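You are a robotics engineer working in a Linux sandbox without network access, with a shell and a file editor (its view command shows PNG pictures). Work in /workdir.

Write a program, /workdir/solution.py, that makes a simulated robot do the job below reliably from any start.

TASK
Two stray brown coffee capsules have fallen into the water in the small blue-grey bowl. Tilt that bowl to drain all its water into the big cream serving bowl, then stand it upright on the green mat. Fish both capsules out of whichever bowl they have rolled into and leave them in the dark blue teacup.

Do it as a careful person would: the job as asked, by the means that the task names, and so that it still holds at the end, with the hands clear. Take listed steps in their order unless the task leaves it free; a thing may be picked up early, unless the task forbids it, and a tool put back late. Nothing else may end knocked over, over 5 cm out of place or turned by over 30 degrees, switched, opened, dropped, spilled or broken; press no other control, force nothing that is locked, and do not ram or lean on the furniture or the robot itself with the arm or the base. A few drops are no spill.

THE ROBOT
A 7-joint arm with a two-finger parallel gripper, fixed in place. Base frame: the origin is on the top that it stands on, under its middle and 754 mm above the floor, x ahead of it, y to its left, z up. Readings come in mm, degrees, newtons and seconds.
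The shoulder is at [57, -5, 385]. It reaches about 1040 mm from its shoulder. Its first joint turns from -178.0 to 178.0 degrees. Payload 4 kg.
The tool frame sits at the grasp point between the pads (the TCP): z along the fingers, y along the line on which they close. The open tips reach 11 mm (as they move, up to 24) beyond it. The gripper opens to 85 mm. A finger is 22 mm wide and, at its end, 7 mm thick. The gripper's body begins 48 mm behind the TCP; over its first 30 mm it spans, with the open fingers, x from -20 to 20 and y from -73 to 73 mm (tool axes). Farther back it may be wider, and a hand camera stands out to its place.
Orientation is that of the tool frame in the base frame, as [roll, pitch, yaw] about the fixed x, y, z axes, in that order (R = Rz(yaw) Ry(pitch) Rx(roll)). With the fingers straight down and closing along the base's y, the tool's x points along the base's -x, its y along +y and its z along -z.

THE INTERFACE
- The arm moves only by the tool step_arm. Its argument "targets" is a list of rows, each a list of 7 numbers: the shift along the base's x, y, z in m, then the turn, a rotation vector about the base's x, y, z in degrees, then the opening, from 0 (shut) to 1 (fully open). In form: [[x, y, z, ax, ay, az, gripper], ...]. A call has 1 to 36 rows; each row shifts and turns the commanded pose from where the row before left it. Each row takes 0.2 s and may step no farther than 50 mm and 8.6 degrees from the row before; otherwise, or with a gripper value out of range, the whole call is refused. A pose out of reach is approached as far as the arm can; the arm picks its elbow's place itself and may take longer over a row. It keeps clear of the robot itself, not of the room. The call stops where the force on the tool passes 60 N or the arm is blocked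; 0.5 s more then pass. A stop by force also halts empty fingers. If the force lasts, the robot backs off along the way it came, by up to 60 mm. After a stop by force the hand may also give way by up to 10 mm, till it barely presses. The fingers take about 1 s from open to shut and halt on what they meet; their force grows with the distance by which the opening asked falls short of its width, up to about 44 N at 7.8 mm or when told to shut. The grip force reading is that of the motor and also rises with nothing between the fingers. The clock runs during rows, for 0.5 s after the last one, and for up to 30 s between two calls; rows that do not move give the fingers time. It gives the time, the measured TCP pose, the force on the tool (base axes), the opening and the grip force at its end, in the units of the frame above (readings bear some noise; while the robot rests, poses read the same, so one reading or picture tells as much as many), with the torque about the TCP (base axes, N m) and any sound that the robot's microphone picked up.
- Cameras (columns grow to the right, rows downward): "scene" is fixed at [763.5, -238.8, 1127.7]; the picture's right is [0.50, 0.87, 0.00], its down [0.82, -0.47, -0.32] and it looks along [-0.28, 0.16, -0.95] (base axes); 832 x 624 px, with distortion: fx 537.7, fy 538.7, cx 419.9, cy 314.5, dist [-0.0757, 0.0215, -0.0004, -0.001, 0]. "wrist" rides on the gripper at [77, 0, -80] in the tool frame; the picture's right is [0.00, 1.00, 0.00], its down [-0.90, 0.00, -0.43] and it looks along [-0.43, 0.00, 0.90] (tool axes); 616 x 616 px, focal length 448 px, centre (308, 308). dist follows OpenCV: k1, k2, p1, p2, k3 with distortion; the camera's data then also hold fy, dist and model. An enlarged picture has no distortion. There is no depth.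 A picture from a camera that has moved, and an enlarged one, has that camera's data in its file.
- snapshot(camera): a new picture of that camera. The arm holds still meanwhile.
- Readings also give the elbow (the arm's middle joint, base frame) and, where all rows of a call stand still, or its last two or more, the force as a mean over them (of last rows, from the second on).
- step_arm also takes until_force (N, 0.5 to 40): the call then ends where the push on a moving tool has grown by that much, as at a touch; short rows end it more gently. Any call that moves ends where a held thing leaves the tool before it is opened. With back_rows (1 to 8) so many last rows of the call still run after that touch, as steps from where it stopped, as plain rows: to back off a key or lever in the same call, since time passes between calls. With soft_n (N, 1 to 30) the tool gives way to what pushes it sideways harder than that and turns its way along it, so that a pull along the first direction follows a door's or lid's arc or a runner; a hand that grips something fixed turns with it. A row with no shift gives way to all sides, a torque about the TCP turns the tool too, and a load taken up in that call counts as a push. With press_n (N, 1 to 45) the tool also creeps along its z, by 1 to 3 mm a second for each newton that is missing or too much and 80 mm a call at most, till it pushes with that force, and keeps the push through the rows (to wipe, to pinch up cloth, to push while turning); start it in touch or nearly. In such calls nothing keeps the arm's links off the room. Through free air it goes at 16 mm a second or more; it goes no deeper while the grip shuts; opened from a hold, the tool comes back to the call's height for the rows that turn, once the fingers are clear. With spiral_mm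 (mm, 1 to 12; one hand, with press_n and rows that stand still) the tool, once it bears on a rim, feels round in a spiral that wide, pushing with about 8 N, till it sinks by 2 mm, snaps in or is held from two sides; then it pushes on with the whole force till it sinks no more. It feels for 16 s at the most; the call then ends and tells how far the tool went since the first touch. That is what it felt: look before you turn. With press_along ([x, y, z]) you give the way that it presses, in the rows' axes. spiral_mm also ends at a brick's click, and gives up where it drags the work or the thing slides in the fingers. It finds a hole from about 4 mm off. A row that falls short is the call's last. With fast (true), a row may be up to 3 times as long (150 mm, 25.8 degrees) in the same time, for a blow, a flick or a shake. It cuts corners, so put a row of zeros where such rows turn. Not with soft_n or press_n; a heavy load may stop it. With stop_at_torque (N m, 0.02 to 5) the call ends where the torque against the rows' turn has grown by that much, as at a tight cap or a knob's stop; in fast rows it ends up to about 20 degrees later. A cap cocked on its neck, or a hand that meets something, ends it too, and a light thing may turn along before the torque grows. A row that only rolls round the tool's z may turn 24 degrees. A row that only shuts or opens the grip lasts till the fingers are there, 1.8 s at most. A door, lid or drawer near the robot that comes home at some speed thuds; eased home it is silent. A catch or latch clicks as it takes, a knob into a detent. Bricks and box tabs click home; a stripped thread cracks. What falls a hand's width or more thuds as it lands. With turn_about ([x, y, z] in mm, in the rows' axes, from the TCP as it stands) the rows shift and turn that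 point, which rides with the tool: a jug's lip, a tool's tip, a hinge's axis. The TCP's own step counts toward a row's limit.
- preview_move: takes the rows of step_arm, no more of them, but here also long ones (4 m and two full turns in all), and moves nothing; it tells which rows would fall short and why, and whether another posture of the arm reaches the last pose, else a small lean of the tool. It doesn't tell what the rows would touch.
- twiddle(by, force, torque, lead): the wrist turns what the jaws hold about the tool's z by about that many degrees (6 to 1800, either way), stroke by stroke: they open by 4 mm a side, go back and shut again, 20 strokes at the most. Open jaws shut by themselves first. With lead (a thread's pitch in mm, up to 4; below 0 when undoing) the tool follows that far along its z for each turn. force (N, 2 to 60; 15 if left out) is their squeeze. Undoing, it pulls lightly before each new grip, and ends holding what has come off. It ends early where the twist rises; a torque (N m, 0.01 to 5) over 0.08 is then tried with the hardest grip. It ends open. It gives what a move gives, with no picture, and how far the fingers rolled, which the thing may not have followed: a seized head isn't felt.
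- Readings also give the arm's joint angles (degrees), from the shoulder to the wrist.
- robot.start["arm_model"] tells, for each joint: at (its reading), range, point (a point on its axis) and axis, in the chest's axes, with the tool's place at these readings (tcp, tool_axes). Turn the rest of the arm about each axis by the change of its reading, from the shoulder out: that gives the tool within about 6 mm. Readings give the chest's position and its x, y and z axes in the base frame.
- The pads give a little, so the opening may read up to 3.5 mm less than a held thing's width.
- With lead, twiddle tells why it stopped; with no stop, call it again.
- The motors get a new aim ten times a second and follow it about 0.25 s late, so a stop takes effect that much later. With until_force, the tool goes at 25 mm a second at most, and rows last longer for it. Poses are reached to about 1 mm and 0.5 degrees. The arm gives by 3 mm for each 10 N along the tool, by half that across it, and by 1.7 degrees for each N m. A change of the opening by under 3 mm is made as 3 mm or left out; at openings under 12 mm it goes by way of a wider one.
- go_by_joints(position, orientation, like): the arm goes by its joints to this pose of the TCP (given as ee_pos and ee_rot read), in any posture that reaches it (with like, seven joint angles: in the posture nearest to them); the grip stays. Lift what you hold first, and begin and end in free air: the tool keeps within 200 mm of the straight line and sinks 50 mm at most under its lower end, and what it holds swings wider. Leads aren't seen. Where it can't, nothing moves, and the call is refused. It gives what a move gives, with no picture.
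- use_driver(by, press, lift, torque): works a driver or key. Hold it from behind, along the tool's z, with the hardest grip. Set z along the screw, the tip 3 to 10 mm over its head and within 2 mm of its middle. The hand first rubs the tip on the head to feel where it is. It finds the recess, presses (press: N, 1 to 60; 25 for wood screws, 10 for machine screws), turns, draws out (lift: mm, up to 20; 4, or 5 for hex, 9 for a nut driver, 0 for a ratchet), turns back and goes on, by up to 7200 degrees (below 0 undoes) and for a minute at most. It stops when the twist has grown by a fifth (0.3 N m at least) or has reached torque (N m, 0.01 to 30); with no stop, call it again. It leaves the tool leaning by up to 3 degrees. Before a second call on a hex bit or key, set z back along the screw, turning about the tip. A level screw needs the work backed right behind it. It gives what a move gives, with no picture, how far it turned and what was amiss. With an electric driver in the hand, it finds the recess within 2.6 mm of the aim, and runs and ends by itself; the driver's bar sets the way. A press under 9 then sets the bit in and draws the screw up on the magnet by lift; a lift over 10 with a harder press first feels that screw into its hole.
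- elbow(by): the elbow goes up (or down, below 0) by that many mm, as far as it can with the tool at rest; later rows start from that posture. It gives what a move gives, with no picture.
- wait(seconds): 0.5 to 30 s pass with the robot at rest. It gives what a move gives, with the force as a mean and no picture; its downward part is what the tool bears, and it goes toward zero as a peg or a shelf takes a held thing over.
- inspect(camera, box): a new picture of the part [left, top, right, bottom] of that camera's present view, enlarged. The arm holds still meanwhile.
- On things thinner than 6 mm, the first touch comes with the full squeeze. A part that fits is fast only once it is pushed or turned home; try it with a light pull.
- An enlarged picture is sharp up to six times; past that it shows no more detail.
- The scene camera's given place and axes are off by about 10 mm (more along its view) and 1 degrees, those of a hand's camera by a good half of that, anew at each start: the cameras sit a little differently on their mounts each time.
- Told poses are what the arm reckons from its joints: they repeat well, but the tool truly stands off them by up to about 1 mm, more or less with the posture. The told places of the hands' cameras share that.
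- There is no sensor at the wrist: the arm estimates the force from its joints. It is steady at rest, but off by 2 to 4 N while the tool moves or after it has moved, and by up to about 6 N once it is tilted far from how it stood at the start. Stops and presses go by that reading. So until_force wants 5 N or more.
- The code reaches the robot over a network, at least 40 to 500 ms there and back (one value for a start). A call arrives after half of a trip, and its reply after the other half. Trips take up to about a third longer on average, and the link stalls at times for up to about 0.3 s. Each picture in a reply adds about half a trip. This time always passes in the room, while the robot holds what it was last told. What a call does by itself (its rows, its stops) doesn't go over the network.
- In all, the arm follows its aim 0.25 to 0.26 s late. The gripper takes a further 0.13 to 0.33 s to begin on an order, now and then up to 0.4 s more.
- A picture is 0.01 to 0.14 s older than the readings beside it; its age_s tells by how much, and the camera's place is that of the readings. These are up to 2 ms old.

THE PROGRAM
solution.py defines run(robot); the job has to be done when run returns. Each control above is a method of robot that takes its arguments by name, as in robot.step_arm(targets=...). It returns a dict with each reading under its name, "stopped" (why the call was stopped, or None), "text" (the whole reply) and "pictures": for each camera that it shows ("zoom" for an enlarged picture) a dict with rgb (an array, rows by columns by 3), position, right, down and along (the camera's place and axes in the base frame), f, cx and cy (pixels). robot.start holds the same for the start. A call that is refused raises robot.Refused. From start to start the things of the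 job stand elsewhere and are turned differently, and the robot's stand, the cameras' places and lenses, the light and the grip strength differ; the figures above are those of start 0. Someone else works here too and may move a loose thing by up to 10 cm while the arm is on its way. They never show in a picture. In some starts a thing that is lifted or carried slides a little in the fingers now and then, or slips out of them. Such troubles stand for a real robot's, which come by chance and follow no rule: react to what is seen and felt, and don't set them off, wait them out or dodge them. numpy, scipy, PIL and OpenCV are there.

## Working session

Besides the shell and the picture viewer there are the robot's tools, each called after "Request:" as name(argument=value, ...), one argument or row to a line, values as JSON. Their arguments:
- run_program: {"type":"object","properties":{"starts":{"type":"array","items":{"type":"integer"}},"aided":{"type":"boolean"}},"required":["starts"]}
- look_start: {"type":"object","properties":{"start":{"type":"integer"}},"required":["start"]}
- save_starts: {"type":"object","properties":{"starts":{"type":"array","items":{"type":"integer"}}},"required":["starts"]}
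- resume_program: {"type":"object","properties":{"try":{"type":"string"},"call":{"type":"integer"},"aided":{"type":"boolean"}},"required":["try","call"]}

Start 0 reads:
time_s: 0.0
ee_pos: [332.8, -317.2, 464.5]
ee_rot: [-180.0, 0.0, -179.9]
contact_force: [0.0, 0.0, 0.0]
wrist_torque: [0.0, 0.0, 0.0]
grip_width: 85.1
finger_force: 0.1
joint angles: [-31.9, 14.7, 24.0, 79.6, -5.9, 87.0, -124.4]
elbow: [149.0, -63.0, 791.0]
chest position: [-0.0, -0.1, 384.8]
chest axes: [[1.0, -0.0001, 0.0], [0.0001, 1.0, 0.0], [0.0, 0.0, 1.0]]
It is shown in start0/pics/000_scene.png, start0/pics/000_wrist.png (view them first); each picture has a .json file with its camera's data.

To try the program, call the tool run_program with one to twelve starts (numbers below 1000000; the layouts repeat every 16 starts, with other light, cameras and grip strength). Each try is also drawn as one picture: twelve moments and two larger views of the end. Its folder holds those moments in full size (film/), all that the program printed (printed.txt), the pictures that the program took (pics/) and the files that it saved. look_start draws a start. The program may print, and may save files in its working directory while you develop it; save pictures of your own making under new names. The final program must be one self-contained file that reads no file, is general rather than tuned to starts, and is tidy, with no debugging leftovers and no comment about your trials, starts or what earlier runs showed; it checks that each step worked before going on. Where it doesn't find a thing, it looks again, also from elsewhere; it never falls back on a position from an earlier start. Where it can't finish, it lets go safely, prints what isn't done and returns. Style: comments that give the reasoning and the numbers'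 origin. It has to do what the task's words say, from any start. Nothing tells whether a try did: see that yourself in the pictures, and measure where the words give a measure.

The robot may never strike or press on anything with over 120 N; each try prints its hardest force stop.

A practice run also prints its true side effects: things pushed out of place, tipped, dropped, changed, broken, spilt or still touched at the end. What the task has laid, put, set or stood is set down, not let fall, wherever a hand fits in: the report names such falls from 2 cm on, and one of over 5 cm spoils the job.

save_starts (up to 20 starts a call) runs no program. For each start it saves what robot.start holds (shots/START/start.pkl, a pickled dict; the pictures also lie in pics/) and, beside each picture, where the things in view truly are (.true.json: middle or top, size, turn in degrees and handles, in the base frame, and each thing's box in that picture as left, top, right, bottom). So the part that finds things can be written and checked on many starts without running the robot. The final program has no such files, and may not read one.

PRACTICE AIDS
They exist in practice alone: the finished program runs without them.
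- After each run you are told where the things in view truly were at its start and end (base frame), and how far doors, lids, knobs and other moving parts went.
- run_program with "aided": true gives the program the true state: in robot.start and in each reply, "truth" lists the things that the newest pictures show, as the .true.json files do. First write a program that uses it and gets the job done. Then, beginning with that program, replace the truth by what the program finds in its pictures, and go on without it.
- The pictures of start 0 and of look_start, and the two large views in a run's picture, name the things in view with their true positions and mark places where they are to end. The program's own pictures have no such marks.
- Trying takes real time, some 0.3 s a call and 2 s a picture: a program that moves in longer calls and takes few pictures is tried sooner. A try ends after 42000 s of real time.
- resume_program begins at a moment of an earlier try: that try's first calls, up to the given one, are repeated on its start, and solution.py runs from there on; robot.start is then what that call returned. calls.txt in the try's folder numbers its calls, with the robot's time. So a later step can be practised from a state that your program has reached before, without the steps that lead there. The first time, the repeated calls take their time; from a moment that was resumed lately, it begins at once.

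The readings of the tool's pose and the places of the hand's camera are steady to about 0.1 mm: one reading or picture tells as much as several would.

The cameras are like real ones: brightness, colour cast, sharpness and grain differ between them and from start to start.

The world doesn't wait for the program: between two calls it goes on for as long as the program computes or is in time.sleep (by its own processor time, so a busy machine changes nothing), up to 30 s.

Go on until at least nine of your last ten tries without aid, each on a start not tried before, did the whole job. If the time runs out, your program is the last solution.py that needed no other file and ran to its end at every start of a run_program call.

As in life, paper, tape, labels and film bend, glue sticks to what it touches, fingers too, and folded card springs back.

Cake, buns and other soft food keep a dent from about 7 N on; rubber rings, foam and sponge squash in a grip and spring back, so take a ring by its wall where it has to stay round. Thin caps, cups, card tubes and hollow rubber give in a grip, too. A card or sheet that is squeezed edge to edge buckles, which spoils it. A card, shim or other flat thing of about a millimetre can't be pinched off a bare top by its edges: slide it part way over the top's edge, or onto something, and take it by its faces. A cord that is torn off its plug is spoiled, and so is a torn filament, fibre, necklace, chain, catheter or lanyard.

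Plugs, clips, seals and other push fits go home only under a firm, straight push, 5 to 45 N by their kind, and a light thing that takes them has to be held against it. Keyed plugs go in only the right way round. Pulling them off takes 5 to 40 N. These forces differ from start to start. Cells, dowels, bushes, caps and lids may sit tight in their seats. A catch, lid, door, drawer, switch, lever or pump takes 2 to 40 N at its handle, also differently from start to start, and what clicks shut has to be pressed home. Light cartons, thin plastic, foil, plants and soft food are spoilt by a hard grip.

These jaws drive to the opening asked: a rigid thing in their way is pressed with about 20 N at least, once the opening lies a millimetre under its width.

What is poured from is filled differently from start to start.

```bash
cd /workdir; ls -laR . | head -50; cat start0/pics/*.json; nproc; python3 -c "import sys; print(sys.version)"; pip list 2>/dev/null | head -50
```

```text
.:
total 16
drwxr-xr-x  4 agent agent 4096 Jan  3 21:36 .
drwxr-xr-x 22 root  root  4096 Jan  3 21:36 ..
drwxr-xr-x  2 agent agent 4096 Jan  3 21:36 pics
drwxr-xr-x  3 agent agent 4096 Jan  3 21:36 start0

./pics:
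total 8
drwxr-xr-x 2 agent agent 4096 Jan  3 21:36 .
drwxr-xr-x 4 agent agent 4096 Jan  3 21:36 ..

./start0:
total 12
drwxr-xr-x 3 agent agent 4096 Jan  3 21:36 .
drwxr-xr-x 4 agent agent 4096 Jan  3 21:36 ..
drwxr-xr-x 2 agent agent 4096 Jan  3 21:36 pics

./start0/pics:
total 1216
drwxr-xr-x 2 agent agent   4096 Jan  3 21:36 .
drwxr-xr-x 3 agent agent   4096 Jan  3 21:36 ..
-rw-r--r-- 1 agent agent    273 Jan  1  1970 000_scene.json
-rw-r--r-- 1 agent agent 788896 Jan  1  1970 000_scene.png
-rw-r--r-- 1 agent agent    193 Jan  1  1970 000_wrist.json
-rw-r--r-- 1 agent agent 436043 Jan  1  1970 000_wrist.png
{"position": [763.5, -238.8, 1127.7], "right": [0.5009, 0.8655, 0.0], "down": [0.82, -0.4745, -0.3199], "along": [-0.2769, 0.1602, -0.9474], "f": 537.7, "cx": 419.9, "cy": 314.5, "fy": 538.7, "dist": [-0.0757, 0.0215, -0.0004, -0.001, 0], "model": "radial", "age_s": 0.033}{"position": [256.0, -316.8, 543.1], "right": [-0.0006, 1.0, 0.0008], "down": [0.9027, 0.0003, 0.4303], "along": [0.4303, 0.0009, -0.9027], "f": 447.8, "cx": 308.0, "cy": 308.0, "age_s": 0.026}2
3.13.15 (main, Aug  5 2026, 12:25:43) [GCC 15.3.0]
```

View /workdir/start0/pics/000_scene.png

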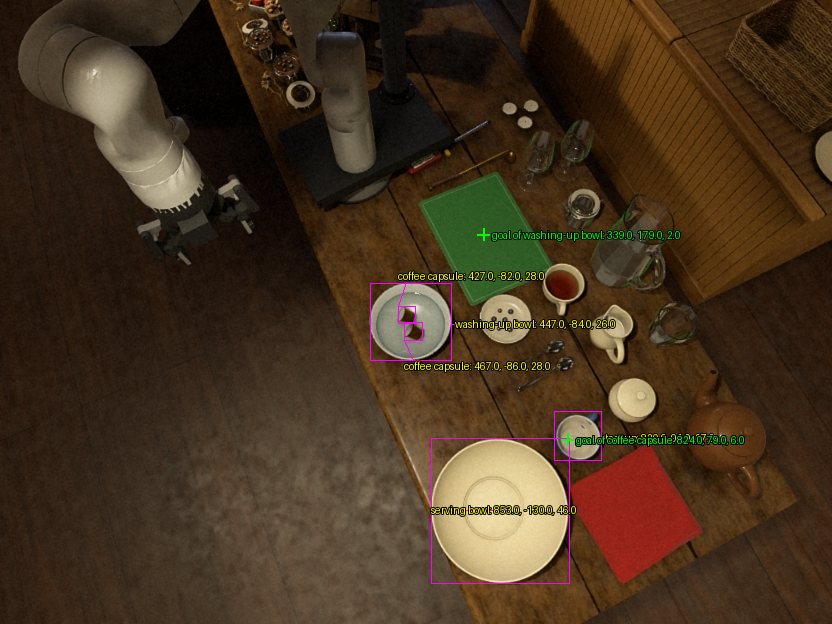

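View /workdir/start0/pics/000_wrist.png

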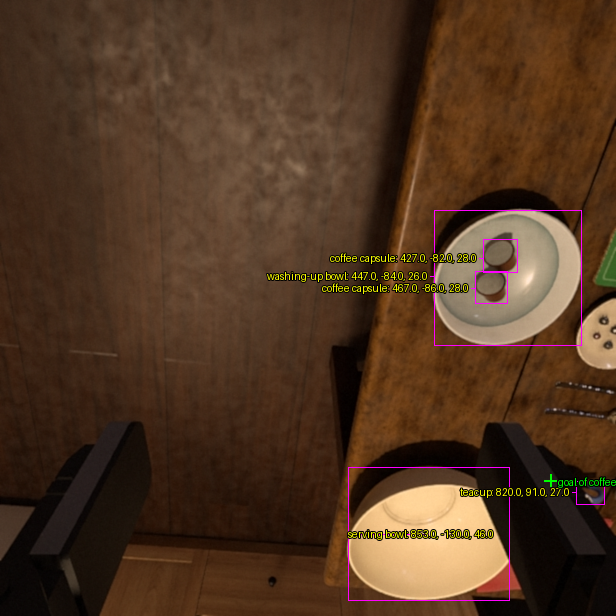

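Request:
save_starts(
  starts=[0,1,2,3,4,5,6,7,8,9,10,11,12,13,14,15,16,17,18,19],
)

```text
shots/0: start.pkl, pics/000_scene.true.json, pics/000_wrist.true.json
shots/1: start.pkl, pics/000_scene.true.json, pics/000_wrist.true.json
shots/2: start.pkl, pics/000_scene.true.json, pics/000_wrist.true.json
shots/3: start.pkl, pics/000_scene.true.json, pics/000_wrist.true.json
shots/4: start.pkl, pics/000_scene.true.json, pics/000_wrist.true.json
shots/5: start.pkl, pics/000_scene.true.json, pics/000_wrist.true.json
shots/6: start.pkl, pics/000_scene.true.json, pics/000_wrist.true.json
shots/7: start.pkl, pics/000_scene.true.json, pics/000_wrist.true.json
shots/8: start.pkl, pics/000_scene.true.json, pics/000_wrist.true.json
shots/9: start.pkl, pics/000_scene.true.json, pics/000_wrist.true.json
shots/10: start.pkl, pics/000_scene.true.json, pics/000_wrist.true.json
shots/11: start.pkl, pics/000_scene.true.json, pics/000_wrist.true.json
shots/12: start.pkl, pics/000_scene.true.json, pics/000_wrist.true.json
shots/13: start.pkl, pics/000_scene.true.json, pics/000_wrist.true.json
shots/14: start.pkl, pics/000_scene.true.json, pics/000_wrist.true.json
shots/15: start.pkl, pics/000_scene.true.json, pics/000_wrist.true.json
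shots/16: start.pkl, pics/000_scene.true.json, pics/000_wrist.true.json
shots/17: start.pkl, pics/000_scene.true.json, pics/000_wrist.true.json
shots/18: start.pkl, pics/000_scene.true.json, pics/000_wrist.true.json
shots/19: start.pkl, pics/000_scene.true.json, pics/000_wrist.true.json
```

```bash
cd /workdir; ls -R shots | head -30; cat shots/0/pics/*.true.json; python3 -c "
import pickle
d=pickle.load(open('shots/0/start.pkl','rb'))
for k,v in d.items():
    if k!='pictures': print(k,':',v)
for k,v in d['pictures'].items(): print(k,{a:(b if a!='rgb' else b.shape) for a,b in v.items()})
"
```

```text
shots:
0
1
10
11
12
13
14
15
16
17
18
19
2
3
4
5
6
7
8
9

shots/0:
pics
start.pkl

shots/0/pics:
000_scene.json
000_scene.png
000_scene.true.json
{"time_s": 0.0, "things": [{"name": "washing-up bowl", "centre": [447.0, -84.0, 26.0], "size": [170.0, 166.0, 61.0], "yaw": -6.0, "tilt": 0, "foot_top_z": [-4.0, 57.0], "box": [370, 283, 451, 360]}, {"name": "serving bowl", "centre": [853.0, -130.0, 46.0], "size": [250.0, 246.0, 100.0], "yaw": -2.0, "tilt": 0, "foot_top_z": [-4.0, 96.0], "box": [431, 438, 569, 583]}, {"name": "table mat", "top": [339.0, 179.0, 2.0], "size": [232.0, 172.0], "yaw": -6.0}, {"name": "coffee capsule", "centre": [467.0, -86.0, 28.0], "size": [37.0, 37.0, 27.0], "yaw": -28.0, "tilt": 65, "foot_top_z": [-1.0, 57.0], "box": [404, 322, 422, 340]}, {"name": "teacup", "centre": [820.0, 91.0, 27.0], "size": [112.0, 86.0, 62.0], "yaw": 107.0, "tilt": 0, "foot_top_z": [-4.0, 58.0], "handles": [[805.0, 141.0, 36.0]], "box": [554, 411, 601, 460]}, {"name": "coffee capsule", "centre": [427.0, -82.0, 28.0], "size": [37.0, 37.0, 27.0], "yaw": -25.0, "tilt": 64, "foot_top_z": [-1.0, 57.0], "box": [398, 306, 415, 323]}]}{"time_s": 0.0, "things": [{"name": "washing-up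 bowl", "centre": [447.0, -84.0, 26.0], "size": [170.0, 166.0, 61.0], "yaw": -6.0, "tilt": 0, "foot_top_z": [-4.0, 57.0], "box": [434, 210, 581, 345]}, {"name": "serving bowl", "centre": [853.0, -130.0, 46.0], "size": [250.0, 246.0, 100.0], "yaw": -2.0, "tilt": 0, "foot_top_z": [-4.0, 96.0], "box": [348, 467, 509, 600]}, {"name": "table mat", "top": [339.0, 179.0, 2.0], "size": [232.0, 172.0], "yaw": -6.0}, {"name": "coffee capsule", "centre": [467.0, -86.0, 28.0], "size": [37.0, 37.0, 27.0], "yaw": -28.0, "tilt": 65, "foot_top_z": [-1.0, 57.0], "box": [475, 271, 507, 303]}, {"name": "teacup", "centre": [820.0, 91.0, 27.0], "size": [112.0, 86.0, 62.0], "yaw": 107.0, "tilt": 0, "foot_top_z": [-4.0, 58.0], "handles": [[805.0, 141.0, 36.0]], "box": [576, 481, 604, 504]}, {"name": "coffee capsule", "centre": [427.0, -82.0, 28.0], "size": [37.0, 37.0, 27.0], "yaw": -25.0, "tilt": 64, "foot_top_z": [-1.0, 57.0], "box": [483, 239, 517, 272]}]}stopped : None
text : time_s: 0.0
ee_pos: [332.8, -317.2, 464.5]
ee_rot: [-180.0, 0.0, -179.9]
contact_force: [0.0, 0.0, 0.0]
wrist_torque: [0.0, 0.0, 0.0]
grip_width: 85.1
finger_force: 0.1
joint angles: [-31.9, 14.7, 24.0, 79.6, -5.9, 87.0, -124.4]
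elbow: [149.0, -63.0, 791.0]
chest position: [-0.0, -0.1, 384.8]
chest axes: [[1.0, -0.0001, 0.0], [0.0001, 1.0, 0.0], [0.0, 0.0, 1.0]]
time_s : 0.0
ee_pos : [332.8, -317.2, 464.5]
ee_rot : [-180.0, 0.0, -179.9]
contact_force : [0.0, 0.0, 0.0]
wrist_torque : [0.0, 0.0, 0.0]
grip_width : 85.1
finger_force : 0.1
joint angles : [-31.9, 14.7, 24.0, 79.6, -5.9, 87.0, -124.4]
elbow : [149.0, -63.0, 791.0]
chest position : [-0.0, -0.1, 384.8]
chest axes : [[1.0, -0.0001, 0.0], [0.0001, 1.0, 0.0], [0.0, 0.0, 1.0]]
arm_model : {'at': [-31.86, 14.65, 24.02, 79.62, -5.94, 87.01, -124.44], 'range': [[-175.0, 175.0], [-126.0, 126.0], [-175.0, 175.0], [2.0, 145.0], [-175.0, 175.0], [-117.0, 117.0], [-175.0, 175.0]], 'point': [[60.0, 0.0, -128.3], [57.2, -4.6, 0.0], [99.0, -38.1, 203.6], [149.4, -62.5, 406.5], [272.5, -230.4, 394.7], [332.6, -317.5, 389.1], [332.7, -317.3, 221.7]], 'axis': [[0.0, 0.0, 1.0], [0.5278, 0.8494, 0.0], [-0.2149, 0.1335, -0.9675], [0.8166, 0.568, -0.103], [-0.5657, 0.8229, 0.0531], [0.8241, 0.5665, 0.0004], [0.0002, -0.0009, 1.0]], 'slides': [False, False, False, False, False, False, False], 'tcp': [332.7, -317.1, 79.6], 'tool_axes': [[-1.0, -0.0011, 0.0002], [-0.0011, 1.0, 0.0009], [-0.0002, 0.0009, -1.0]]}
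scene {'position': array([ 763.5, -238.8, 1127.7]), 'right': array([0.5009, 0.8655, 0.    ]), 'down': array([ 0.82  , -0.4745, -0.3199]), 'along': array([-0.2769,  0.1602, -0.9474]), 'f': 537.7, 'cx': 419.9, 'cy': 314.5, 'fy': 538.7, 'dist': array([-0.0757,  0.0215, -0.0004, -0.001 ,  0.    ]), 'model': 'radial', 'age_s': 0.033, 'rgb': (624, 832, 3)}
wrist {'position': array([ 256. , -316.8,  543.1]), 'right': array([-6.e-04,  1.e+00,  8.e-04]), 'down': array([9.027e-01, 3.000e-04, 4.303e-01]), 'along': array([ 4.303e-01,  9.000e-04, -9.027e-01]), 'f': 447.8, 'cx': 308.0, 'cy': 308.0, 'age_s': 0.026, 'rgb': (616, 616, 3)}
```

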